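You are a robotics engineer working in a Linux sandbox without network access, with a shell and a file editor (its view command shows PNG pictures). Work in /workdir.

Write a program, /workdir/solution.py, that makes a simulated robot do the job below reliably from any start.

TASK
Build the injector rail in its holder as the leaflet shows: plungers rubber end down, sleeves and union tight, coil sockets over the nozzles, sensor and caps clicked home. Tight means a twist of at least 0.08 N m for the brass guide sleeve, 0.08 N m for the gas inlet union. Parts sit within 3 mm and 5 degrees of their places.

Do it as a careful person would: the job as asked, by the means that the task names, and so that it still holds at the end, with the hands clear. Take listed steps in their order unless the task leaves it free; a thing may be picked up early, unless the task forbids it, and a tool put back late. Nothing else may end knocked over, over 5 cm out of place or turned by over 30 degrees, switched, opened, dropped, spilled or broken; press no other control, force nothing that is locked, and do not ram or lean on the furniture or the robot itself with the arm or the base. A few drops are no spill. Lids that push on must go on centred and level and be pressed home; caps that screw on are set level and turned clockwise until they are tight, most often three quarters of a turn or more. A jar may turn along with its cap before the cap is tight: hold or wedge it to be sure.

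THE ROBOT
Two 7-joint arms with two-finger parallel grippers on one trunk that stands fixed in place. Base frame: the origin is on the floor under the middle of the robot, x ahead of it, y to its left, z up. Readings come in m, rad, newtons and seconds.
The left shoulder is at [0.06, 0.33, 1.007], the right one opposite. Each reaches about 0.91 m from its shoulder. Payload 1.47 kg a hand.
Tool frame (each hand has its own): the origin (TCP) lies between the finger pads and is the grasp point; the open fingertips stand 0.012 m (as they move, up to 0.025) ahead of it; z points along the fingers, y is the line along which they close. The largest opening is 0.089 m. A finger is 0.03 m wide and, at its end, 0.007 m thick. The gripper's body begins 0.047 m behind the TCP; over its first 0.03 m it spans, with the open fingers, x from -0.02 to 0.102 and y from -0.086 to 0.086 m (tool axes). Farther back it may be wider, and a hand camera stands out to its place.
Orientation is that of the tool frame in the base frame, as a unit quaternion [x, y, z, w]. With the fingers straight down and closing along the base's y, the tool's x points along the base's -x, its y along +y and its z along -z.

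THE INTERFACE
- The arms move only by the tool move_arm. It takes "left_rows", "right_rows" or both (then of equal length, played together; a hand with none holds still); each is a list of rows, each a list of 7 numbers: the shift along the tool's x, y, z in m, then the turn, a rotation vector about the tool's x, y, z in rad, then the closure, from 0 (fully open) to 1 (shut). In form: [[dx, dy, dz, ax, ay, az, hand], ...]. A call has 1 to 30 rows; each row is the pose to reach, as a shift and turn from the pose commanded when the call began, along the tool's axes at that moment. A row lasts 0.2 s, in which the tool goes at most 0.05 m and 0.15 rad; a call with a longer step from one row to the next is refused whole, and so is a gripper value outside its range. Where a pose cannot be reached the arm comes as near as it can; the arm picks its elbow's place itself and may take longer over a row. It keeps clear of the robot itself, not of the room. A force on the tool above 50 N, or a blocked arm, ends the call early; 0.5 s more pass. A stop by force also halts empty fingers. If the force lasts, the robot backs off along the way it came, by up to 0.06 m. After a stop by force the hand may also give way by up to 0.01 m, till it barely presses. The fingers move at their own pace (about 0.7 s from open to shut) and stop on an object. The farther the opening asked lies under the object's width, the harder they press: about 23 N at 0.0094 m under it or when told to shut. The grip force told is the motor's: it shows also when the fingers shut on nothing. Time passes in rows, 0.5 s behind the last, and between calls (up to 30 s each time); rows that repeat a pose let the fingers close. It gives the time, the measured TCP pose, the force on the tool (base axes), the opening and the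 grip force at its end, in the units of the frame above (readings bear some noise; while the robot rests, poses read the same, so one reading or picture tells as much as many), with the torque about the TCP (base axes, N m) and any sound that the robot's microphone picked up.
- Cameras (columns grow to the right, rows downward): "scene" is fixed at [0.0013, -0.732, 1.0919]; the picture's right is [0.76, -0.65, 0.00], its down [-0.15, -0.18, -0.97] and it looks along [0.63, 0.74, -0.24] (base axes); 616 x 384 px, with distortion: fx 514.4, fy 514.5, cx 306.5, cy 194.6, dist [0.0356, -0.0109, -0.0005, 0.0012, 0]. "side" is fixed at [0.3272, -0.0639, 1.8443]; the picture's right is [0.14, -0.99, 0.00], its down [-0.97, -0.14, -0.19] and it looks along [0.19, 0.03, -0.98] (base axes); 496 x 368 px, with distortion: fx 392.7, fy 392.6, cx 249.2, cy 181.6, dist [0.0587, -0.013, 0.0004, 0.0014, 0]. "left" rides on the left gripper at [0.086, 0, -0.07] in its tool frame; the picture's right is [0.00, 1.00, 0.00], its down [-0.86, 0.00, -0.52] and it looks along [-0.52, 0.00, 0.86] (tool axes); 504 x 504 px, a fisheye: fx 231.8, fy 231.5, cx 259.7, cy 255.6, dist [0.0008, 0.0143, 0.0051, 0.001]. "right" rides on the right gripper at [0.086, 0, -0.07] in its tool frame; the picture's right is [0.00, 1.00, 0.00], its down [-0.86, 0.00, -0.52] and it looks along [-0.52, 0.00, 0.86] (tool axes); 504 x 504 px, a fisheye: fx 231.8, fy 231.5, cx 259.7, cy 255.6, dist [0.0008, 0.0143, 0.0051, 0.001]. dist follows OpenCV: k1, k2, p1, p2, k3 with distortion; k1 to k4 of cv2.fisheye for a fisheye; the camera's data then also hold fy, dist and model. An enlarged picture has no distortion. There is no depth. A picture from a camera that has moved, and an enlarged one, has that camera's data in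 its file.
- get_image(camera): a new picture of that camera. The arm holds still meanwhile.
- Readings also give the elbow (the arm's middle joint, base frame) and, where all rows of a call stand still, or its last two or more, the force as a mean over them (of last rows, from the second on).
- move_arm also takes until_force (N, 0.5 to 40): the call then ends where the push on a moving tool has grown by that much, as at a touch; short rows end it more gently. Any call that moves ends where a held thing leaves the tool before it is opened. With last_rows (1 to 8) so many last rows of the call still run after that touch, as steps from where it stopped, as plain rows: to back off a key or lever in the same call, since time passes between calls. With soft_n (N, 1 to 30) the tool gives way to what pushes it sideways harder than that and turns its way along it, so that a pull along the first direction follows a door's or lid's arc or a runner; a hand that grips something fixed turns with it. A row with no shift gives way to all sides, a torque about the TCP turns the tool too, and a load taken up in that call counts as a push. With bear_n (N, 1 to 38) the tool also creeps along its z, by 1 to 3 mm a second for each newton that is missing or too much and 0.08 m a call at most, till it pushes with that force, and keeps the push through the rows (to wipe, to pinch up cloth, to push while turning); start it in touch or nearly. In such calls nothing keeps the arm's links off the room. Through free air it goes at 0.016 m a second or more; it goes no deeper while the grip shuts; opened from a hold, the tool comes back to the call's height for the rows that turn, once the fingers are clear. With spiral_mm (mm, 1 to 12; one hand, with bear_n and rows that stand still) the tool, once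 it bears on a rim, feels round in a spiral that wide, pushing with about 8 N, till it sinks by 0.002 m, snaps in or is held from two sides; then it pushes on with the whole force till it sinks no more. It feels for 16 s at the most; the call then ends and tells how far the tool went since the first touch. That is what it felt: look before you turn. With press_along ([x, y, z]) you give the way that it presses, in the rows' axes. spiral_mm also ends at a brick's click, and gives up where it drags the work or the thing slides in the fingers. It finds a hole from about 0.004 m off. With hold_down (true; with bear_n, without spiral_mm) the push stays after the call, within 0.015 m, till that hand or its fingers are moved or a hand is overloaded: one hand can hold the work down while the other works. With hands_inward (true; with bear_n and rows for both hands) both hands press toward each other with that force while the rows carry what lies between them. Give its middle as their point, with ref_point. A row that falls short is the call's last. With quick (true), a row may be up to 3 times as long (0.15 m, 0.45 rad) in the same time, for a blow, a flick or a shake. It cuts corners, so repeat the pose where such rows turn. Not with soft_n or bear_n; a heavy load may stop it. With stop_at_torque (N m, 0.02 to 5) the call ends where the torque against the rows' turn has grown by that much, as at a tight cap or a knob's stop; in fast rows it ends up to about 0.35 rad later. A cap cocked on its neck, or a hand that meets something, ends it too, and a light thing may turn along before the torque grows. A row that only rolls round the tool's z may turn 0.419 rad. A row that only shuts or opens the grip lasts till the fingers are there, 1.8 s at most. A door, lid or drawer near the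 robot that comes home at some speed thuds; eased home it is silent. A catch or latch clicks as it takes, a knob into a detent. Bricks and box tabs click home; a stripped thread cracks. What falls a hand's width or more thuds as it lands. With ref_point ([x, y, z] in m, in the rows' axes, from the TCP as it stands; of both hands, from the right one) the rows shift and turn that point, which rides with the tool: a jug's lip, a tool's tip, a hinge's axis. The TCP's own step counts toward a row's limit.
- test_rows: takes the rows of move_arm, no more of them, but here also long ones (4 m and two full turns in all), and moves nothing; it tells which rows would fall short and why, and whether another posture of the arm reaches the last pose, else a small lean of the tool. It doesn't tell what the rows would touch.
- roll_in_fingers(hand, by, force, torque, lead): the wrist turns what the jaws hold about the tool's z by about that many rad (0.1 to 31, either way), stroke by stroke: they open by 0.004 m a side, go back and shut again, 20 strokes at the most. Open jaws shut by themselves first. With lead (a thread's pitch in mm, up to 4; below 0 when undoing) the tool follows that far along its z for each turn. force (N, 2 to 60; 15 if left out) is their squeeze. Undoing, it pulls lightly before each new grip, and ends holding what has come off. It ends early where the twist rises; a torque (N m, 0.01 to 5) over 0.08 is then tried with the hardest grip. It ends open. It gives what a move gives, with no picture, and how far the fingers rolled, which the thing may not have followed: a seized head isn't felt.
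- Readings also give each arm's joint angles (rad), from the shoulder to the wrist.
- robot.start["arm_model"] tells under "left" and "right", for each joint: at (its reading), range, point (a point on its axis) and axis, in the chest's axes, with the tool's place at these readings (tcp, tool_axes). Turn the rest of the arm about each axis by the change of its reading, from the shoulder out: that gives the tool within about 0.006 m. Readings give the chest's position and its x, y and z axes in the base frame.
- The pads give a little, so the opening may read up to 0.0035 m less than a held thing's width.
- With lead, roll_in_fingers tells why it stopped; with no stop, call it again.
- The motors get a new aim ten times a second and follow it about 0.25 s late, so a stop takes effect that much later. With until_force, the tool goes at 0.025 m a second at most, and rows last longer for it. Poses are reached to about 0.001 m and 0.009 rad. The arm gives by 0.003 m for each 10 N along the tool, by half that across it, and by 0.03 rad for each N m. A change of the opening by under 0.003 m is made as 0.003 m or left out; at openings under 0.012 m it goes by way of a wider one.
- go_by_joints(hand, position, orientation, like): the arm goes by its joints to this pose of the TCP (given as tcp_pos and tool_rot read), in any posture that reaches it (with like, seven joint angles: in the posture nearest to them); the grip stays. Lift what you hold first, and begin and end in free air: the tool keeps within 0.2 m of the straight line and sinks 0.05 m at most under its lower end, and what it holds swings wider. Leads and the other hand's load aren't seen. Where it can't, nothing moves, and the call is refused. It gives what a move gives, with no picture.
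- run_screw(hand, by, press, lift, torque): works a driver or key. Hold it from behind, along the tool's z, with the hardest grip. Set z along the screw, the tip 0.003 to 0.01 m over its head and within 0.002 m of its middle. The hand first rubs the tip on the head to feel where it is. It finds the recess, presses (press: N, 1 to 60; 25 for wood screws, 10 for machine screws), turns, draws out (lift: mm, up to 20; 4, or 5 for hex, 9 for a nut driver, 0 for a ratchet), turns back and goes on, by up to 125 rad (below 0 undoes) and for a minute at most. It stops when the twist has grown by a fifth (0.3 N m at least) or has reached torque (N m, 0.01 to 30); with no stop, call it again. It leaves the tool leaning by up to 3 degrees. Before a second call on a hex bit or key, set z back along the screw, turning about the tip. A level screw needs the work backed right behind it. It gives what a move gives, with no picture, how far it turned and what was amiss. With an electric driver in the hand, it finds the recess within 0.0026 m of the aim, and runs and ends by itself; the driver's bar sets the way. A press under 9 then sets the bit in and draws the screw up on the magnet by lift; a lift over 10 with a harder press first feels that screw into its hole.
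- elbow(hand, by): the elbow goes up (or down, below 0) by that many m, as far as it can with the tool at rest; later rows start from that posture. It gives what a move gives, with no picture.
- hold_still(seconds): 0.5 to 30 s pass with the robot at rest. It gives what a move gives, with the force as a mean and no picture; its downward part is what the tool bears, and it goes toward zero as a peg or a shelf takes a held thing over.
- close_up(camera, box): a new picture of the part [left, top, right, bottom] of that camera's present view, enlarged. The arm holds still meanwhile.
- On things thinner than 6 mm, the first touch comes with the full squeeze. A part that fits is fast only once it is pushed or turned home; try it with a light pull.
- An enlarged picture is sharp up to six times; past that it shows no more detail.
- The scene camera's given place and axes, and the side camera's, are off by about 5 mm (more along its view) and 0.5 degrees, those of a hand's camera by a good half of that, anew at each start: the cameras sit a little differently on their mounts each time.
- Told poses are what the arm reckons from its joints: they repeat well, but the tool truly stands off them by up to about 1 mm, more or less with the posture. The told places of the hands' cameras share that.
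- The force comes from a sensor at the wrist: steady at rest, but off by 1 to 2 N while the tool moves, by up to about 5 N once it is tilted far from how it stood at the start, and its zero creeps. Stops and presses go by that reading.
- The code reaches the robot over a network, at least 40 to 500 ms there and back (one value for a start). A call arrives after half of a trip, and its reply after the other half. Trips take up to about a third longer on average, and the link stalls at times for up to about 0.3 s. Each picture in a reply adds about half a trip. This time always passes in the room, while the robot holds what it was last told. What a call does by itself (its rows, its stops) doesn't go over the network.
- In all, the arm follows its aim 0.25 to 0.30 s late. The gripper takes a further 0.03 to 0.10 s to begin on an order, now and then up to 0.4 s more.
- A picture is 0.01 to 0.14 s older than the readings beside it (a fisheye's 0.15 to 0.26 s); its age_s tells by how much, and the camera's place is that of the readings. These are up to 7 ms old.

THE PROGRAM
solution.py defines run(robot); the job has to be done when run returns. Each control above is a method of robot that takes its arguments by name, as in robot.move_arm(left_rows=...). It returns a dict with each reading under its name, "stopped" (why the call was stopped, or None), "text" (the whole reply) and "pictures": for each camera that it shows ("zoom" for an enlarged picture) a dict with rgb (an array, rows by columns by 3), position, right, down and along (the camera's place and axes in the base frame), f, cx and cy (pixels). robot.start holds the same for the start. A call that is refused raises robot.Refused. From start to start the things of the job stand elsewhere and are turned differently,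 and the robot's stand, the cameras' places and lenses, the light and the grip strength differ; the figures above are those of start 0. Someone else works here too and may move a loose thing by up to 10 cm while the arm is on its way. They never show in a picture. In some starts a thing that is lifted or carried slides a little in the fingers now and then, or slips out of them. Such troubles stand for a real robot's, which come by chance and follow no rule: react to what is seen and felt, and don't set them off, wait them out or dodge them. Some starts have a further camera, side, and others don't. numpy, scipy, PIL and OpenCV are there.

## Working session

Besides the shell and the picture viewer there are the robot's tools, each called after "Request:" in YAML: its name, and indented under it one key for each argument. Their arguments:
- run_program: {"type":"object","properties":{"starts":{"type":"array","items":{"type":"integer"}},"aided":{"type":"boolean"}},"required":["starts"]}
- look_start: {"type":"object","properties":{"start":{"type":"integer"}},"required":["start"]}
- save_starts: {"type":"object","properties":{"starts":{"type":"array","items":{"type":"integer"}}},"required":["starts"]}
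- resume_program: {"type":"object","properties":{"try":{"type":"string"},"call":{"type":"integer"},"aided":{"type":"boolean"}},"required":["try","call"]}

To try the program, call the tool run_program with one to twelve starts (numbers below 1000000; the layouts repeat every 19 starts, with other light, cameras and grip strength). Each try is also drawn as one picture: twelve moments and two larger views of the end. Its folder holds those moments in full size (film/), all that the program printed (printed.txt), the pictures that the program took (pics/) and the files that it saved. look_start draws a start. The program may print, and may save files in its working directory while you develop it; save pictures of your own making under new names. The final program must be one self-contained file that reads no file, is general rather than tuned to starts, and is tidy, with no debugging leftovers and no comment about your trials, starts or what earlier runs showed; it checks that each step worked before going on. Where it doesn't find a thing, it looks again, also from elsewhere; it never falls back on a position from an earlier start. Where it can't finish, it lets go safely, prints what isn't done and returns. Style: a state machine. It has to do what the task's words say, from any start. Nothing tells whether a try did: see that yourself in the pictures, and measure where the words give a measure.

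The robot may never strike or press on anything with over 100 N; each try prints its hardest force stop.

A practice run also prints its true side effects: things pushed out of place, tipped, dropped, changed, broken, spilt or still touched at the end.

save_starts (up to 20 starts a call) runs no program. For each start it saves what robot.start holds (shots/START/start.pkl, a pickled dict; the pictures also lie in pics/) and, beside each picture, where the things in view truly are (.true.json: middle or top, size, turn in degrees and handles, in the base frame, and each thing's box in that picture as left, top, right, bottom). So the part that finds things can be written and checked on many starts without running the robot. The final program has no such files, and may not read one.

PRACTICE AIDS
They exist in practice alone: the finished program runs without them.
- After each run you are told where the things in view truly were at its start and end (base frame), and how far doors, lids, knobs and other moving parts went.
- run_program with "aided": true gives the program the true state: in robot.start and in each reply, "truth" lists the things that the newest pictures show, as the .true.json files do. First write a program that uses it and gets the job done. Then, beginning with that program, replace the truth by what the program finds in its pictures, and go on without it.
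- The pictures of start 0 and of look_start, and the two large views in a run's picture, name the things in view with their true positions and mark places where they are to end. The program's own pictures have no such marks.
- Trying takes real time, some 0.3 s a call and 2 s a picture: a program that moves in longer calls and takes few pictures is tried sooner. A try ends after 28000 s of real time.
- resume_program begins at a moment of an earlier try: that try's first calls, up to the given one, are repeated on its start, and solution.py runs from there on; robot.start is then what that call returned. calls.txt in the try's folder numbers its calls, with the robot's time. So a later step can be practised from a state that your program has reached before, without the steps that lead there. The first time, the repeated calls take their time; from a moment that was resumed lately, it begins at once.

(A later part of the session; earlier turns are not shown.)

```bash
cd /workdir && cat src/a_geometry.py src/b_things.py
```

```text
"""Builds the four-cylinder injector rail in its holder, step by step as the leaflet shows.

The hand cameras are calibrated against the bench, every thing is found by colour and then measured by
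fitting its edges, and a state machine takes each part from where it rests to its seat.
Lengths are in m, except in the drawings of the shapes, which are in mm.
"""
from contextlib import suppress
from dataclasses import dataclass
from enum import Enum, auto
from functools import cached_property, lru_cache
from itertools import islice

import cv2
import numpy as np
from scipy.optimize import least_squares
from scipy.spatial import ConvexHull, cKDTree
from scipy.spatial.transform import Rotation

MM = 0.001
EX, EY, UP = np.eye(3)
HANDS = ("left", "right")


# ---------------------------------------------------------------- poses

def turn(vector):
    return Rotation.from_rotvec(vector).as_matrix()


def turn_vector(matrix):
    return Rotation.from_matrix(matrix).as_rotvec()


def unit(vector):
    return vector / np.maximum(np.linalg.norm(vector, axis=-1, keepdims=True), 1e-12)


def level(angle):
    """The level direction at this angle from the base's x."""
    return np.array([np.cos(angle), np.sin(angle), 0.0])


def heading(vector):
    return float(np.arctan2(vector[1], vector[0]))


def angle_between(a, b):
    return float(np.arccos(np.clip(unit(a) @ unit(b), -1, 1)))


def grid(*axes):
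    """Every combination of the given values, one to a row."""
    return np.stack(np.meshgrid(*axes, indexing="ij"), -1).reshape(-1, len(axes))


def shortest_turn(a, b):
    """The smallest rotation that takes direction a to direction b."""
    return turn(unit(np.cross(a, b)) * angle_between(a, b))


class Pose:
    """A place p with axes R."""

    def __init__(self, p=(0, 0, 0), R=None):
        self.p = np.array(p, float)
        self.R = np.eye(3) if R is None else np.array(R, float)

    def __matmul__(self, other):
        return Pose(self.p + self.R @ other.p, self.R @ other.R)

    def inverse(self):
        back = np.linalg.inv(self.R)
        return Pose(-back @ self.p, back)

    def to_world(self, points):
        return np.asarray(points) @ self.R.T + self.p

    def to_local(self, points):
        return (np.asarray(points) - self.p) @ self.R

    def shifted(self, shift):
        return Pose(self.p + shift, self.R)

    def turned(self, matrix, about):
        return Pose(about + matrix @ (self.p - about), matrix @ self.R)

    @property
    def axis(self):
        return self.R[:, 2]


# ---------------------------------------------------------------- shapes

class Solid:
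    """The convex hull of some corners. A blunt edge of it shows only where it is part of the outline."""

    def __init__(self, *corners):
        self.corners = np.vstack(corners) * MM
        hull = ConvexHull(self.corners)
        self.faces, self.neighbours, self.face_normals = hull.simplices, hull.neighbors, hull.equations[:, :3]
        planes = np.unique(hull.equations.round(7), axis=0)
        self.normals, self.offsets = planes[:, :3], -planes[:, 3]

    def moved(self, shift, swing=(0, 0, 0)):
        return Solid(Pose(shift, turn(swing)).to_world(self.corners / MM))

    def edges(self):
        """Each edge as its two ends, the normals of its two faces and whether it is sharp."""
        for (face, corner), other in np.ndenumerate(self.neighbours):
            first, second = self.face_normals[[face, other]]
            if other > face and first @ second < 0.9999:
                yield *self.corners[np.delete(self.faces[face], corner)], first, second, first @ second < 0.82

    def triangles(self):
        """Its faces as triangles, each with its normal as a fourth row."""
        return np.hstack([self.corners[self.faces], self.face_normals[:, None]])


def ring(radius, z, x=0.0, corners=24):
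    angles = np.arange(corners) * 2 * np.pi / corners
    return np.c_[x + radius * np.cos(angles), radius * np.sin(angles), np.full(corners, z)]


def lathe(*profile, x=0.0, corners=24):
    """A turned body from its (radius, z) profile."""
    swell = 1 + (np.pi / corners) ** 2 / 3
    return [Solid(ring(r0 * swell, z0, x, corners), ring(r1 * swell, z1, x, corners))
            for (r0, z0), (r1, z1) in zip(profile, profile[1:]) if z1 > z0]


def hexagon(across, z0, z1, chamfer=0.7):
    profile = (across - 2 * chamfer, z0), (across, z0 + chamfer), (across, z1 - chamfer), (across - 2 * chamfer, z1)
    return Solid(*(ring(width / np.sqrt(3), z, corners=6) for width, z in profile))


def prism(x0, x1, outline):
    """A bar along x with this (y, z) outline."""
    return Solid([(x, *corner) for x in (x0, x1) for corner in outline])


def box(x0, x1, y0, y1, z0, z1, rounding=0.0):
    corners = grid(*((low + rounding, high - rounding) for low, high in ((x0, x1), (y0, y1), (z0, z1))))
    ball = np.vstack([ring(np.cos(angle), np.sin(angle), corners=12) for angle in np.arange(-3, 4) * np.pi / 6])
    return Solid(*corners[:, None] + rounding * ball) if rounding else Solid(corners)


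class Shape:
    """Convex solids listed by their colour, and the rims (radius, x, z, which way they face) of holes along z."""

    def __init__(self, rims=(), spacing=1.5, **paints):
        self.rims, self.spacing = rims, spacing * MM
        self.solids = [solid for solids in paints.values() for solid in solids]
        self.colours = [colour for colour, solids in paints.items() for _ in solids]
        self.normals = np.vstack([solid.normals for solid in self.solids]).astype(np.float32)
        self.offsets = np.concatenate([solid.offsets for solid in self.solids]).astype(np.float32)
        self.firsts = np.cumsum([0] + [len(solid.offsets) for solid in self.solids[:-1]])
        self.corners = np.vstack([solid.corners for solid in self.solids])
        bulks = [np.ptp(solid.corners, axis=0).prod() for solid in self.solids]
        self.middle = np.average([solid.corners.mean(0) for solid in self.solids], 0, bulks)
        self.radius = np.linalg.norm(self.corners - self.middle, axis=1).max()

    @cached_property
    def edges(self):
        """Points along all edges, with their tangents, their two faces' normals, their sharpness and their length."""
        edges = [edge for solid in self.solids for edge in solid.edges()]
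        for radius, x, z, facing in self.rims:
            rim = ring(radius * 1.006, z, x) * MM
            edges += [(a, b, facing * UP, facing * UP, True) for a, b in zip(rim, np.roll(rim, -1, 0))]
        starts, ends, first, second, sharp = (np.array(column) for column in zip(*edges))
        lengths = np.linalg.norm(ends - starts, axis=1)
        counts = np.maximum(1, np.round(lengths / self.spacing)).astype(int)
        edge = np.repeat(np.arange(len(counts)), counts)
        part = np.concatenate([(np.arange(count) + 0.5) / count for count in counts])
        return (starts[edge] + (ends - starts)[edge] * part[:, None], unit(ends - starts)[edge],
                first[edge], second[edge], sharp[edge], (lengths / counts)[edge])

    @cached_property
    def skin(self):
        """Points spread evenly over the outside, with their normals and colours."""
        faces = [(face, colour) for solid, colour in zip(self.solids, self.colours) for face in solid.triangles()]
        a, b, c, normals = np.array([face for face, _ in faces]).transpose(1, 0, 2)
        areas = np.cumsum(np.linalg.norm(np.cross(b - a, c - a), axis=1)) / 2
        steps = np.arange(int(areas[-1] / (1.5 * self.spacing) ** 2)) + 0.5
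        face = np.searchsorted(areas, steps / len(steps) * areas[-1])
        u, v = np.sqrt(steps * 0.7549 % 1)[:, None], (steps * 0.5698 % 1)[:, None]
        points = a[face] + u * (b - a)[face] + u * v * (c - b)[face]
        outside = self.distance(points + 0.2 * MM * normals[face]) > 0
        for radius, x, z, _ in self.rims:
            outside &= np.linalg.norm(points / MM - (x, 0, z), axis=1) > radius
        return points[outside], normals[face][outside], np.array([colour for _, colour in faces])[face][outside]

    @cached_property
    def cloud(self):
        """Points on its faces and sharp edges, to check clearances with."""
        return np.vstack([self.skin[0], self.edges[0][self.edges[4]]])

    def hides(self, points, eye, grow=-0.12 * MM):
        """Which of these points the shape covers, seen from the eye (all in its own frame)."""
        near = points.astype(np.float32) @ self.normals.T - self.offsets - np.float32(grow)
        far = eye.astype(np.float32) @ self.normals.T - self.offsets - np.float32(grow)
        with np.errstate(divide="ignore", invalid="ignore"):
            crossing = near / (near - far)
        enter = np.where(near > 0, np.where(far > 0, 2, crossing), 0)
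        leave = np.where((near <= 0) & (far > 0), crossing, 1)
        return (np.maximum.reduceat(enter, self.firsts, 1) < np.minimum.reduceat(leave, self.firsts, 1)).any(1)

    def edges_seen(self, eye):
        """The points, tangents and lengths of the edges that show from the eye."""
        points, tangents, first, second, sharp, lengths = self.edges
        first, second = (((eye - points) * normals).sum(1) > 0 for normals in (first, second))
        index = np.flatnonzero((first != second) | (first & sharp))
        index = index[~self.hides(points[index], eye)]
        return points[index], tangents[index], lengths[index]

    def distance(self, points):
        """How far points of its own frame are from the shape, at least; below zero inside."""
        beyond = points.astype(np.float32) @ self.normals.T - self.offsets
        return np.maximum.reduceat(beyond, self.firsts, 1).min(1)


# ---------------------------------------------------------------- the things of the job

class Kind:
    """A sort of thing.

    rests: each (tilt, spin) in degrees in which it can rest besides upright.
    jaws: where it can be gripped, as (closing direction, width, middle); the first is the grip for seating it.
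    A turned thing looks the same all round its z, and a closing direction of None is any across that.
    """

    def __init__(self, name, count, shape, rests=(), jaws=(), turned=False):
        self.name, self.count, self.shape, self.turned = name, count, shape, turned
        self.jaws = [(closing, width * MM, np.array(middle) * MM) for closing, width, middle in jaws]
        self.rests = []
        for tilt, spin in ((0, 0), *rests):
            axes = turn(EY * np.radians(tilt)) @ turn(UP * np.radians(spin))
            self.rests.append(Pose(-axes @ shape.middle * (1, 1, 0) - UP * (shape.corners @ axes[2]).min(), axes))


class Thing:
    """One thing, where it was last seen."""

    def __init__(self, kind, pose):
        self.kind, self.shape, self.pose = kind, kind.shape, pose

    @property
    def middle(self):
        return self.pose.to_world(self.shape.middle)

    @property
    def bottom(self):
        return self.pose.to_world(self.shape.corners)[:, 2].min()

    @property
    def top(self):
        return self.pose.to_world(self.shape.corners)[:, 2].max()

    @property
    def tilt(self):
        return angle_between(self.pose.axis, UP)

    @property
    def nearest_rest(self):
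        """The way of resting that it is nearest to."""
        rests = self.kind.rests
        if self.kind.turned:
            spin = Pose(R=turn(UP * (np.pi - heading(self.pose.R[2]))))
            rests = [Pose(R=turn(EY * angle_between(rest.axis, UP))) @ spin for rest in rests]
        return max(rests, key=lambda rest: rest.R[2] @ self.pose.R[2])

    @property
    def settling(self):
        """The turn that takes it into its nearest rest."""
        return shortest_turn(self.pose.R @ self.nearest_rest.R[2], UP)

    @property
    def askew(self):
        """Whether it leans on something instead of resting freely."""
        return np.linalg.norm(turn_vector(self.settling)) > np.radians(2.5)

    def settled(self):
        """The thing as it will rest when it is let go on the bench."""
        corners = self.pose.to_world(self.shape.corners)
        tipped = Thing(self.kind, self.pose.turned(self.settling, corners[np.argmin(corners[:, 2])]))
        return Thing(self.kind, tipped.pose.shifted(-UP * tipped.bottom))


def wall(x0, x1, inner, outer):
    """A wall of the holder, chamfered on its inner side."""
    return prism(x0, x1, [(inner, 8), (outer, 8), (outer, 22), (inner + 2 * np.sign(inner), 22), (inner, 20)])


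def round_jaws(width, heights, length):
    """Grips across a turned part at these heights, and the one from end to end."""
    return [*((None, width, (0, 0, height)) for height in heights), (UP, length, (0, 0, length / 2))]


STATIONS = (-63, -21, 21, 63)
SENSOR_PORT, UNION_PORT = -104.5, 104.5
RAIL_HEIGHT, HOLDER_FLOOR, BLOCK_HEIGHT, BLOCK_HOLE_FLOOR = 30, 8, 22, 10
BLOCK_HOLES = (-72, -36, 0, 36, 72)
# The corners of the bent plate round a coil, as (y, z) on its outside and on its inside.
YOKE = np.array([[(-13, 0), (-13, 1.5)], [(15.7, 0), (15, 1.5)], [(15.7, 31), (15, 29.5)], [(-13, 31), (-13, 29.5)]])

LEAFLET = Kind("leaflet", 1, Shape(spacing=8, steel=[prism(-212, 212, [(0, 0), (190, 0), (147, 265)])]))
HOLDER = Kind("holder", 1, Shape(
    spacing=2.5,
    black=[box(-150, 150, -31.2, 31.2, 0, HOLDER_FLOOR), wall(-121, 121, 17.4, 25),
           wall(-121, -90.7, -17.4, -25), wall(90.7, 121, -17.4, -25),
           *(wall(-25, 25, 120.7, 129.6).moved((0, 0, 0), UP * side * np.pi / 2) for side in (-1, 1))],
    steel=[*lathe((7.8, 8), (7.8, 9.5), x=-140.6), *lathe((7.8, 8), (7.8, 9.5), x=140.6)]))
BLOCK = Kind("block", 1, Shape(
    [(7, x, BLOCK_HEIGHT, 1) for x in BLOCK_HOLES], 2.5, wood=[box(-90, 90, -26, 26, 0, BLOCK_HEIGHT)]))
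RAIL = Kind("rail", 1, Shape(
    [(6.4, SENSOR_PORT, RAIL_HEIGHT, 1), (8.2, UNION_PORT, RAIL_HEIGHT, 1),
     *((9.6, x, RAIL_HEIGHT, 1) for x in STATIONS)], 2,
    steel=[box(-120, 120, -17, 17, 0, RAIL_HEIGHT)],
    brass=[solid.moved((x, -17, 10.5), EX * np.pi / 2) for x in STATIONS
           for solid in lathe((5, 0), (5, 4), (3, 4), (3, 19), corners=12)]),
    [(90, -90)], [(EY, 34, (0, 0, 24.5)), (UP, 30, (0, -14, 15))])
PLUNGER = Kind("plunger", 4, Shape(
    spacing=1.2, black=lathe((5, 0), (5.5, 0.5), (5.5, 1.5)), steel=lathe((6, 1.5), (6, 35), (5.1, 36))),
    [(90, 0), (180, 0)], round_jaws(12, (30, 26, 18, 8), 36), turned=True)
SLEEVE = Kind("sleeve", 4, Shape(
    [(6.6, 0, 0, -1)],
    brass=[*lathe((8.2, 0), (9, 0.8), (9, 6)), hexagon(22, 6, 14),
           *lathe((8, 14), (8, 44), (7, 45), (5, 45), (5, 51), (4, 52))]),
    [(95.6, 30)], round_jaws(16, (37, 33, 28, 41), 52), turned=True)
SENSOR = Kind("sensor", 1, Shape(
    brass=lathe((5.2, 0), (6, 0.8), (6, 10)), blue=lathe((10, 10), (10, 22.7), (8.7, 24), (7, 24), (7, 34.5))),
    [(90, 0)], [*round_jaws(20, (21, 18, 24.5), 34.5), (None, 14, (0, 0, 31)), (None, 12, (0, 0, 3.5))], turned=True)
UNION = Kind("union", 1, Shape(
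    [(4, 0, 43, 1)],
    steel=[*lathe((7.1, 0), (7.9, 0.8), (7.9, 7)), hexagon(21, 7, 17), *lathe((6, 17), (6, 23.8)),
           *(barb for z in (23.8, 30.2, 36.6) for barb in lathe((6.8, z), (5.8, z + 6.4)))]),
    [(97, 30)], round_jaws(13.5, (28, 33, 37), 43), turned=True)
COIL = Kind("coil", 4, Shape(
    [(8.2, 0, 31, 1), (8.2, 0, 0, -1)],
    brass=[prism(-12, 12, YOKE[side:side + 2].reshape(4, 2)) for side in range(3)],
    red=[box(-14, 14, -15, 15, 1.5, 29.5, 2.5)], black=[box(-7.9, 7.9, -27, -14.8, 17.5, 27.1)]),
    [(90, 0), (90, 180), (90, -90), (54.5, 90), (180, 0)],
    [(EX, 28, (0, 0, 26.5)), (EY, 42.7, (0, -5.65, 23)), (EX, 28, (0, 0, 7)),
     *((UP, 31, (x, y, 15.5)) for x, y in ((8, 0), (-8, 0), (0, -9)))])
CAP = Kind("cap", 4, Shape([(5.2, 0, 0, -1)], 1.2, black=lathe((9.9, 0), (9.9, 10.5), (8.4, 12))),
           [(90, 0), (180, 0)], round_jaws(19.8, (9.5, 3), 12), turned=True)
SMALL_PARTS = (COIL, SENSOR, SLEEVE, UNION, CAP, PLUNGER)
KINDS = (LEAFLET, HOLDER, BLOCK, RAIL, *SMALL_PARTS)


@dataclass
class Step:
    """A step of the leaflet, in mm: its places along the rail and the height of a part's foot when it is home,
    when it first meets what it goes into, and when it is in but not yet fastened."""
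    kind: Kind
    places: tuple
    home: float
    entry: float
    loose: float
    fastening: str = None


STEPS = (
    Step(RAIL, (0,), 0, 14, 0),
    Step(PLUNGER, STATIONS, 14, 30, 14),
    Step(SLEEVE, STATIONS, 25, 50, 29, "screw"),
    Step(SENSOR, (SENSOR_PORT,), 20, 30, 22, "click"),
    Step(UNION, (UNION_PORT,), 23, 30, 28, "screw"),
    Step(COIL, STATIONS, 39, 77, 39),
    Step(CAP, STATIONS, 70, 77, 71, "click"))


class Seat:
    """The place of one part in the finished rail. depth and slack are its entry and its loose height over home;
    play is how far beside its place a part in it may seem to be."""

    def __init__(self, step, place, scene):
        self.kind, self.fastening, self.scene = step.kind, step.fastening, scene
        self.offset = Pose(np.array([place, 0, step.home]) * MM)
        self.depth, self.slack = (step.entry - step.home) * MM, (step.loose - step.home) * MM
        self.name = step.kind.name + (f" {'ABCD'[step.places.index(place)]}" if len(step.places) > 1 else "")
        self.play = (4 if step.kind is RAIL else 2.2) * MM
        self.part = None

    @property
    def pose(self):
        if self.kind is RAIL:
            return self.scene.all(HOLDER)[0].pose.shifted(UP * HOLDER_FLOOR * MM)
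        return self.scene.all(RAIL)[0].pose @ self.offset

    @property
    def covered(self):
        """Whether a later part is home over this seat."""
        return any(seat.part and seat.offset.p[0] == self.offset.p[0] and seat.offset.p[2] > self.offset.p[2]
                   for seat in self.scene.seats)

    def pose_for(self, thing, height=0.0):
        """The pose of a part at a height over home; a turned one keeps its spin."""
        home = self.pose
        axes = shortest_turn(thing.pose.axis, home.axis) @ thing.pose.R if self.kind.turned else home.R
        return Pose(home.p + home.axis * height, axes)

    def misses(self, thing):
        """How far a part is beside its seat, how high over it, and by what angle it is turned from it."""
        miss = self.pose_for(thing).inverse() @ thing.pose
        return np.linalg.norm(miss.p[:2]), miss.p[2], np.linalg.norm(turn_vector(miss.R))

    def take(self, part):
        """Counts a part as home. The rail stays where it was measured; the others are centred on their places."""
        self.part, home = part, self.pose
        axes = shortest_turn(part.pose.axis, home.axis) @ part.pose.R
        part.pose = Pose((*part.pose.p[:2], home.p[2]) if self.kind is RAIL else home.p, axes)

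    def holds(self, thing):
        """Whether a part is in this seat at all, home or not."""
        aside, height, _ = self.misses(thing)
        return thing.kind is self.kind and aside < self.play and height < self.depth and thing.tilt < np.radians(6)


# ---------------------------------------------------------------- the gripper's shape

WRIST = Shape(steel=lathe((35, -55), (55, -25), (55, 25), (35, 55), corners=8))


def finger_tip(opening):
    """How far ahead of the TCP the fingertips stand."""
    return np.sqrt(0.055 ** 2 - (opening / 2 - 0.009) ** 2) - 0.0297


@lru_cache(maxsize=None)
def _hand_shapes(opening):
    half, tip = opening / 2, finger_tip(opening * MM) / MM
    pad = [(-16, tip - 40), (16, tip - 40), (16, tip - 2), (14, tip), (-14, tip), (-16, tip - 2)]
    links = [(half + 3, tip - 40), (half + 17, tip - 36), (half + 42, tip - 64), (45, -98), (10, -80)]
    finger = [Solid(*([(x, y, z) for x, z in pad] for y in (half, half + 6.5))),
              box(-8, 8, half + 6.5, half + 13, tip - 40, tip - 14), prism(-17, 17, links)]
    palm = Solid(*([(x * a, y * b, z) for a, b in ((1, 1), (1, -1), (-1, -1), (-1, 1))]
                   for x, y, z in ((20, 45, -47), (38, 55, -115))))
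    front = finger + [solid.moved((0, 0, 0), UP * np.pi) for solid in finger] + [palm]
    rear = [*lathe((48, -300), (48, -115), corners=8), box(62, 103, -25, 25, -100, -47), box(20, 70, -15, 15, -140, -75)]
    return Shape(black=front), Shape(black=front + rear)


def finger_shape(opening):
    """What the hand camera sees of its gripper, in the tool frame."""
    return _hand_shapes(round(opening / MM * 2) / 2)[0]


def hand_shape(opening):
    """The whole gripper with its camera, in the tool frame."""
    return _hand_shapes(round(opening / MM * 2) / 2)[1]
```

```bash
cd /workdir && cat src/c_arm.py src/d_camera.py
```

```text
# ---------------------------------------------------------------- arms

UPPER_ARM, FOREARM, FOREARM_KINK, WRIST_OFFSET, TOOL_LENGTH = 0.2977, 0.3511, 0.222, 0.076, 0.2468
FULL_OPENING = 0.0888
USUAL_BENCH_HEIGHT = 0.74
DOWNWARD = np.diag([-1.0, 1.0, -1.0])


class Setback(Exception):
    """A step did not go as planned; the state machine takes stock and tries again."""


def tool_axes(yaw, lean=(0.0, 0.0, 0.0)):
    """Fingers down, turned by yaw about the vertical, then leaned by a level rotation vector."""
    return turn(lean) @ turn(UP * yaw) @ DOWNWARD


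def yaw_and_lean(axes):
    upright = shortest_turn(UP, -axes[:, 2])
    return heading((upright.T @ axes @ DOWNWARD)[:, 0]), turn_vector(upright)


def closure_for(opening):
    """The gripper order that gives this opening."""
    return float(np.clip(1 - opening / FULL_OPENING, 0, 1))


def between(start, corners, step):
    """Poses along straight lines from the start through the corners, a row's step apart."""
    poses = []
    for corner in corners:
        swing = turn_vector(start.R.T @ corner.R)
        count = int(np.ceil(max(np.linalg.norm(corner.p - start.p) / step, np.linalg.norm(swing) / 0.13, 1e-9)))
        poses += [Pose(start.p + (corner.p - start.p) * part, start.R @ turn(swing * part))
                  for part in np.arange(1, count + 1) / count]
        start = corner
    return poses


class Arm:
    """One arm with its gripper: what it can reach, and its moves. Heights count from the bench as it finds it."""

    def __init__(self, robot, hand, readings):
        self.robot, self.hand, self.readings = robot, hand, readings
        self.side = 1 if hand == "left" else -1
        self.told_shoulder = np.add(readings["chest position"], robot.start["arm_model"][hand]["point"][1])
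        self.bench = USUAL_BENCH_HEIGHT
        self.closure = 0.0

    def reading(self, name):
        return np.array(self.readings[f"{self.hand}_{name}"])

    def told_pose(self):
        return Pose(self.reading("tcp_pos"), Rotation.from_quat(self.reading("tool_rot")).as_matrix())

    @property
    def pose(self):
        return self.told_pose().shifted(-UP * self.bench)

    @property
    def shoulder(self):
        return self.told_shoulder - UP * self.bench

    @property
    def width(self):
        return float(self.reading("width"))

    @property
    def twist(self):
        """How far the upper arm or the forearm has rolled; they wander as the arm moves about."""
        joints = self.reading("joint angles")
        return max(abs(joints[2]), 0.4 * abs(joints[4]))

    def is_at(self, goal):
        miss = self.pose.inverse() @ goal
        return np.linalg.norm(miss.p) < 3 * MM and np.linalg.norm(turn_vector(miss.R)) < 0.03

    def call(self, control, **arguments):
        reply = getattr(self.robot, control)(**arguments)
        self.readings.update(reply)
        return reply

    def posture(self, places, axes, swivel=0.0):
        """For tool poses: the reach to spare, the roll of the last joint, the bend of the wrist, the wrist's place,
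        and the angle between the way that the wrist bends and straight down."""
        ahead = axes[..., 2]
        flange = places - TOOL_LENGTH * ahead
        forearm = unit(flange - self.shoulder)
        for _ in range(6):
            out = unit(forearm - (forearm * ahead).sum(-1, keepdims=True) * ahead)
            line = flange - WRIST_OFFSET * out - self.shoulder
            span = np.linalg.norm(line, axis=-1, keepdims=True)
            line = line / span
            rise = unit(UP - line[..., 2:] * line)
            rise = np.cos(swivel) * rise + np.sin(swivel) * self.side * np.cross(rise, line)
            cosine = (FOREARM ** 2 + span ** 2 - UPPER_ARM ** 2) / (2 * FOREARM * span)
            dip = np.arccos(np.clip(cosine, -1, 1)) + FOREARM_KINK
            forearm = unit(forearm + np.cos(dip) * line - np.sin(dip) * rise)
        roll = np.arctan2(-(out * axes[..., 1]).sum(-1), (out * axes[..., 0]).sum(-1))
        bend = np.arccos(np.clip((forearm * ahead).sum(-1), -1, 1))
        over = np.sin(dip) * line + np.cos(dip) * rise
        askew = np.arccos(np.clip(-(over * ahead).sum(-1) / np.maximum(np.sin(bend), 1e-6), -1, 1))
        return UPPER_ARM + FOREARM - span[..., 0], roll, bend, flange - WRIST_OFFSET * out, askew

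    def strain(self, places, axes):
        """For tool poses: 0 where the arm is at ease, more near its limits and infinite beyond them."""
        spare, roll, bend, wrist, askew = self.posture(places, axes)
        from_other_arm = np.linalg.norm(wrist - self.shoulder * (1, -1, 1), axis=-1)
        margins = np.array([(spare - 0.004) / 0.04, (0.45 - spare) / 0.08, (2.85 - np.abs(roll)) / 0.7,
                            (bend - 0.33) / 0.3, (2.5 - bend) / 0.4, (1.9 - askew) / 0.5, (from_other_arm - 0.28) / 0.08])
        return np.where(margins.min(0) > 0, (np.maximum(1 - margins, 0) ** 2).sum(0), np.inf)

    def way(self, start, goal, roll):
        """Poses along a straight line that turn the way round which keeps the last joint off its stops."""
        (yaw0, lean0), (yaw1, lean1) = yaw_and_lean(start.R), yaw_and_lean(goal.R)
        ways = []
        for swing in (yaw1 - yaw0 + np.pi) % (2 * np.pi) - np.pi + 2 * np.pi * np.array([0, -1, 1]):
            count = int(np.ceil((abs(swing) + np.linalg.norm(lean1 - lean0)) / 0.9 + 1e-9))
            poses = [Pose(start.p + (goal.p - start.p) * part,
                          tool_axes(yaw0 + swing * part, lean0 + (lean1 - lean0) * part))
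                     for part in np.arange(count + 1) / count]
            rolls = self.posture(np.array([pose.p for pose in poses]), np.array([pose.R for pose in poses]), 0.4)[1]
            end = np.unwrap(np.r_[roll, rolls])[-1]
            ways.append((abs(end) + 0.03 * abs(swing), end, poses[1:]))
        return min(ways, key=lambda way: way[0])[1:]

    def route(self, goals):
        """The corners of a path from here through the goals."""
        poses, roll = [self.pose], -self.side * self.reading("joint angles")[6]
        for goal in goals:
            roll, more = self.way(poses[-1], goal, roll)
            poses += more
        return poses[1:]

    def rows(self, poses):
        """Poses as rows, with turn vectors that run on smoothly past half a turn."""
        here, swing, rows = self.pose.inverse(), np.zeros(3), []
        for step in (here @ pose for pose in poses):
            short = turn_vector(step.R)
            long = short - 2 * np.pi * unit(short)
            swing = long if np.linalg.norm(long - swing) < np.linalg.norm(short - swing) else short
            rows.append([*step.p, *swing, self.closure])
        return {f"{self.hand}_rows": rows}

    def can_follow(self, corners):
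        """Whether the joints allow this path, from the posture that the arm has now."""
        return "every row is in reach" in self.robot.test_rows(**self.rows(corners))["text"]

    def follow(self, corners, step, **options):
        """Goes along straight lines through the corners and comes to rest, unless it is stopped or falls short."""
        poses = between(self.pose, corners, step) + [corners[-1]] * 2
        while True:
            part, poses = poses[:24], poses[24:]
            reply = self.call("move_arm", **self.rows(part), **options)
            if reply["stopped"] or not poses or ("out of reach" in reply["text"] and not self.is_at(part[-1])):
                return reply

    def go_by_joints(self, goal):
        """Goes to a pose near the shoulder, in the posture that has the elbow up."""
        like = [-self.side * heading(goal.p - self.shoulder), -0.6, 0.0, 2.3, 0.0, 1.4,
                -self.side * self.posture(goal.p, goal.R)[1]]
        self.call("go_by_joints", hand=self.hand, position=list(goal.p + UP * self.bench),
                  orientation=list(Rotation.from_matrix(goal.R).as_quat()), like=like)

    def set_opening(self, opening):
        self.closure = closure_for(opening)
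        return self.call("move_arm", **self.rows([self.pose]))


# ---------------------------------------------------------------- pictures

# Each colour as its log red/green, log blue/green and log green beside the bench's, and how far these spread.
COLOURS = {
    "bench": ((0, 0, -0.05), (0.05, 0.04, 0.25)),
    "steel": ((0.22, 0.16, 0.45), (0.06, 0.07, 0.35)),
    "black": ((0.26, 0.19, -0.6), (0.08, 0.07, 0.28)),
    "wood": ((0.62, -0.08, -0.05), (0.1, 0.08, 0.3)),
    "brass": ((0.42, -0.4, 0.3), (0.09, 0.13, 0.4)),
    "red": ((1.15, -0.15, -0.7), (0.22, 0.15, 0.4)),
    "blue": ((-0.35, 0.8, -0.1), (0.25, 0.22, 0.45)),
}
COLOUR_INDEX = {colour: index for index, colour in enumerate(COLOURS)}
SHINY = ("steel", "brass")


def told_pose(picture):
    axes = np.array([picture["right"], picture["down"], picture["along"]]).T
    return Pose(picture["position"], Rotation.from_matrix(axes).as_matrix())


class View:
    """An enlarged picture from a hand camera."""

    def __init__(self, picture, eye):
        self.rgb, self.eye, self.told = picture["rgb"], eye, told_pose(picture)
        self.f, self.centre = picture["f"], np.array([picture["cx"], picture["cy"]])
        self.size = np.array(self.rgb.shape[1::-1])
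        self.fingers = finger_shape(eye.arm.width)

    @cached_property
    def pose(self):
        return (self.told @ self.eye.correction).shifted(-UP * self.eye.arm.bench)

    @cached_property
    def tool(self):
        return (self.told @ self.eye.mount.inverse()).shifted(-UP * self.eye.arm.bench)

    def forget(self, *names):
        for name in names:
            vars(self).pop(name, None)

    def project(self, points):
        local = self.pose.to_local(points)
        return local[..., :2] / np.maximum(local[..., 2:], 1e-4) * self.f + self.centre

    def holds(self, pixels, margin=0):
        inside = (pixels >= margin) & (pixels <= self.size - 1 - margin)
        return inside[..., 0] & inside[..., 1]

    def rays(self, pixels):
        return np.concatenate([(pixels - self.centre) / self.f, np.ones_like(pixels[..., :1])], -1)

    def on_bench(self, pixels):
        """Where the rays through these pixels meet the bench."""
        pose = self.pose
        rays = self.rays(pixels) @ pose.R.T
        return pose.p - rays * pose.p[2] / np.minimum(rays[..., 2:], -1e-3)

    def from_above(self, image, corner, pitch, size, blend=cv2.INTER_LINEAR):
        """A level rectangle of an image of this view, with x along the columns and y along the rows."""
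        pose = self.pose
        lens = np.array([[self.f, 0, self.centre[0]], [0, self.f, self.centre[1]], [0, 0, 1]])
        warp = lens @ pose.R.T @ np.array([EX * pitch, EY * pitch, corner - pose.p]).T
        return cv2.warpPerspective(image, warp, size, flags=cv2.WARP_INVERSE_MAP | blend)

    def mask(self, solids, pose, grow=0):
        """The pixels that these solids cover."""
        mask = np.zeros(self.rgb.shape[:2], np.uint8)
        for solid in solids:
            corners = pose.to_world(solid.corners)
            ahead = self.pose.to_local(corners)[:, 2] > 0.01
            if ahead.sum() > 2:
                hull = cv2.convexHull(np.round(self.project(corners[ahead])).astype(np.int32))
                cv2.fillConvexPoly(mask, hull, 1)
        return cv2.dilate(mask, np.ones((2 * grow + 1,) * 2, np.uint8)) > 0

    def tints(self):
        tones = np.log(cv2.GaussianBlur(self.rgb.astype(np.float32), (0, 0), 0.9) + 6)
        return np.dstack([tones[..., 0] - tones[..., 1], tones[..., 2] - tones[..., 1], tones[..., 1]])

    def bench_among(self, tints):
        """The bench's tint and brightness in this picture."""
        coarse = tints[::4, ::4]
        bench = (np.abs(coarse[..., :2] - self.eye.bench_tint) < 0.09).all(2)
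        return np.median(coarse[bench], 0) if bench.sum() > 50 else np.r_[self.eye.bench_tint, 4.6]

    @cached_property
    def likeness(self):
        """For each colour, how much each pixel speaks for it (100) or against it (-100); 0 on the hand."""
        tints = self.tints()
        coarse, usual = np.ascontiguousarray(tints[::4, ::4]), self.bench_among(tints)
        weight = (np.abs(coarse - usual) < (0.1, 0.1, 0.6)).all(2).astype(np.float32)
        local = ((cv2.GaussianBlur(coarse * weight[..., None], (0, 0), 7) + 1e-3 * usual)
                 / (cv2.GaussianBlur(weight, (0, 0), 7)[..., None] + 1e-3))
        tints -= cv2.resize(local.astype(np.float32), tuple(self.size))
        gaps = np.array([np.sqrt(np.square(tints - np.float32(centre)) @ np.float32(spread) ** -2)
                         for centre, spread in COLOURS.values()])
        rival = np.minimum(np.minimum(gaps[0], 3.5), gaps.min(0) + 1.5)
        likeness = np.clip((rival - gaps) / 1.5, -1, 1)
        likeness[0] = np.clip((3 - gaps[0]) / 1.5, -1, 1)
        likeness[:, self.mask(self.fingers.solids, self.tool, 3)] = 0
        return (likeness * 100).astype(np.int8)

    def explain(self, thing):
        """Pixels that a known thing accounts for say nothing about other things."""
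        for colour in set(thing.shape.colours):
            solids = [solid for solid, own in zip(thing.shape.solids, thing.shape.colours) if own == colour]
            covered = self.mask(solids, thing.pose, 2 + int(self.f / 200))
            if (thing.kind, colour) in ((HOLDER, "black"), (BLOCK, "wood"), (RAIL, "steel")):
                covered &= self.likeness[1:].max(0) <= np.maximum(self.likeness[COLOUR_INDEX[colour]], 30)
            self.likeness[:, covered] = 0


class Eye:
    """A hand camera."""

    def __init__(self, arm, picture):
        self.arm, self.lens = arm, {key: picture[key] for key in ("f", "cx", "cy", "dist")}
        self.size = np.array(picture["rgb"].shape[1::-1])
        self.mount = arm.told_pose().inverse() @ told_pose(picture)
        self.correction = Pose()
        self.bench_tint = None

    def pixel(self, direction):
        """Where a direction in the camera's axes falls in its fisheye picture."""
        angle = angle_between(direction, UP)
        bent = angle * (1 + self.lens["dist"] @ angle ** np.array([2, 4, 6, 8]))
        return np.array([self.lens["cx"], self.lens["cy"]]) + self.lens["f"] * bent * unit(direction[:2])

    def enlarge(self, direction, half_angle):
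        half = np.clip(half_angle * self.lens["f"], self.size[0] / 12, self.size[0] / 4)
        middle = np.clip(self.pixel(direction), half, self.size - half - 1)
        frame = [int(round(value)) for value in (*(middle - half), *(middle + half))]
        return View(self.arm.robot.close_up(camera=self.arm.hand, box=frame)["pictures"]["zoom"], self)

    def wide_view(self):
        """The widest picture that the fingers hardly reach into."""
        return self.enlarge(np.array([0, -0.29, 1]), 0.52)

    def close_view(self, point, radius):
        """A picture of what lies within this radius of a point."""
        direction = (self.arm.pose @ self.mount @ self.correction).to_local(point)
        return self.enlarge(direction, radius / np.linalg.norm(direction))

    def calibrate(self, views):
        """Finds the bench's tint and height and the camera's true seat, from the marks on the bench."""
        tints = np.vstack([view.tints()[::6, ::6, :2].reshape(-1, 2) for view in views])
        self.bench_tint = np.median(tints[tints[:, 0] < np.percentile(tints[:, 0], 60)], 0)
        for search, wobble in ((20, False), (5, True)):
            matches = match_marks(views, search)
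            if len(matches) < 60:
                raise Setback(f"the {self.arm.hand} camera finds too few marks on the bench")
            self._adjust(views, matches, wobble)
            for view in views:
                view.forget("pose", "tool", *["likeness"] * wobble)

    def _adjust(self, views, matches, wobble):
        """Makes matched rays meet on the bench; with wobble each view may be off a little by itself."""
        places, axes = np.array([view.told.p for view in views]), np.array([view.told.R for view in views])

        def misses(values):
            errors = values[:6] + (values[7:].reshape(-1, 6) if wobble else np.zeros((len(views), 6)))
            eyes, turned = places + np.einsum("nij,nj->ni", axes, errors[:, :3]), axes @ turn(errors[:, 3:])
            spots = []
            for columns in (matches[:, :4], matches[:, 4:]):
                view = columns[:, 0].astype(int)
                rays = np.einsum("nij,nj->ni", turned[view], columns[:, 1:])
                spots.append(eyes[view, :2] + rays[:, :2] * (values[6] - eyes[view, 2:]) / rays[:, 2:])
            miss = (spots[0] - spots[1]).ravel() / (0.3 * MM)
            return np.r_[miss / (1 + miss ** 2) ** 0.25, (values[7:].reshape(-1, 2, 3) / [[3e-4], [1e-3]]).ravel()]

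        guess = np.r_[self.correction.p, turn_vector(self.correction.R), self.arm.bench, [0] * 6 * len(views) * wobble]
        best = least_squares(misses, guess, x_scale=1e-3, ftol=1e-4).x
        self.correction, self.arm.bench = Pose(best[:3], turn(best[3:6])), best[6]


def match_marks(views, search, half=16, pitch=0.7 * MM, reach=0.48):
    """Pairs of (view, ray) that point at the same scratch on the bench."""
    grains, masks, matches = [], [], []
    for view in views:
        bench = cv2.morphologyEx((view.likeness[0] > 0).astype(np.uint8), cv2.MORPH_CLOSE, np.ones((5, 5)))
        masks.append(cv2.erode(bench, np.ones((31, 31)), borderValue=0))
        red = np.log(view.rgb[..., 0].astype(np.float32) + 3)
        grains.append(cv2.GaussianBlur(red, (0, 0), 0.8) - cv2.GaussianBlur(red, (0, 0), 4))

    def patch(index, spot, width):
        return views[index].from_above(grains[index], spot - width * pitch * (EX + EY), pitch, (2 * width + 1,) * 2)

    for first, view in enumerate(views):
        marks = cv2.goodFeaturesToTrack(grains[first], 45, 0.02, 22, mask=masks[first], blockSize=11)
        for spot in [] if marks is None else view.on_bench(marks[:, 0].astype(float)):
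            for second, other in enumerate(views):
                pixel = other.project(spot)
                if (second == first or max(np.linalg.norm(spot - each.pose.p) for each in (view, other)) > reach
                        or not other.holds(pixel) or not masks[second][int(pixel[1]), int(pixel[0])]):
                    continue
                peak = sharp_peak(cv2.matchTemplate(patch(second, spot, half + search), patch(first, spot, half),
                                                    cv2.TM_CCOEFF_NORMED))
                if peak is not None:
                    twin = spot + np.r_[peak - search, 0] * pitch
                    matches.append([first, *view.rays(view.project(spot)), second, *other.rays(other.project(twin))])
    return np.array(matches)


def sharp_peak(scores):
    """The column and row of the highest score, to a fraction, if it is high and falls off to all sides."""
    _, best, _, (column, row) = cv2.minMaxLoc(scores)
    if best < 0.72 or not (0 < column < len(scores) - 1 and 0 < row < len(scores) - 1):
        return None
    near = scores[row - 1:row + 2, column - 1:column + 2]
    slope = np.array([near[1, 2] - near[1, 0], near[2, 1] - near[0, 1]]) / 2
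    twist = (near[2, 2] + near[0, 0] - near[0, 2] - near[2, 0]) / 4
    bend = np.array([[near[1, 2] + near[1, 0] - 2 * best, twist], [twist, near[2, 1] + near[0, 1] - 2 * best]])
    return (column, row) - np.linalg.solve(bend, slope) if np.linalg.eigvalsh(bend)[1] < -0.008 else None
```

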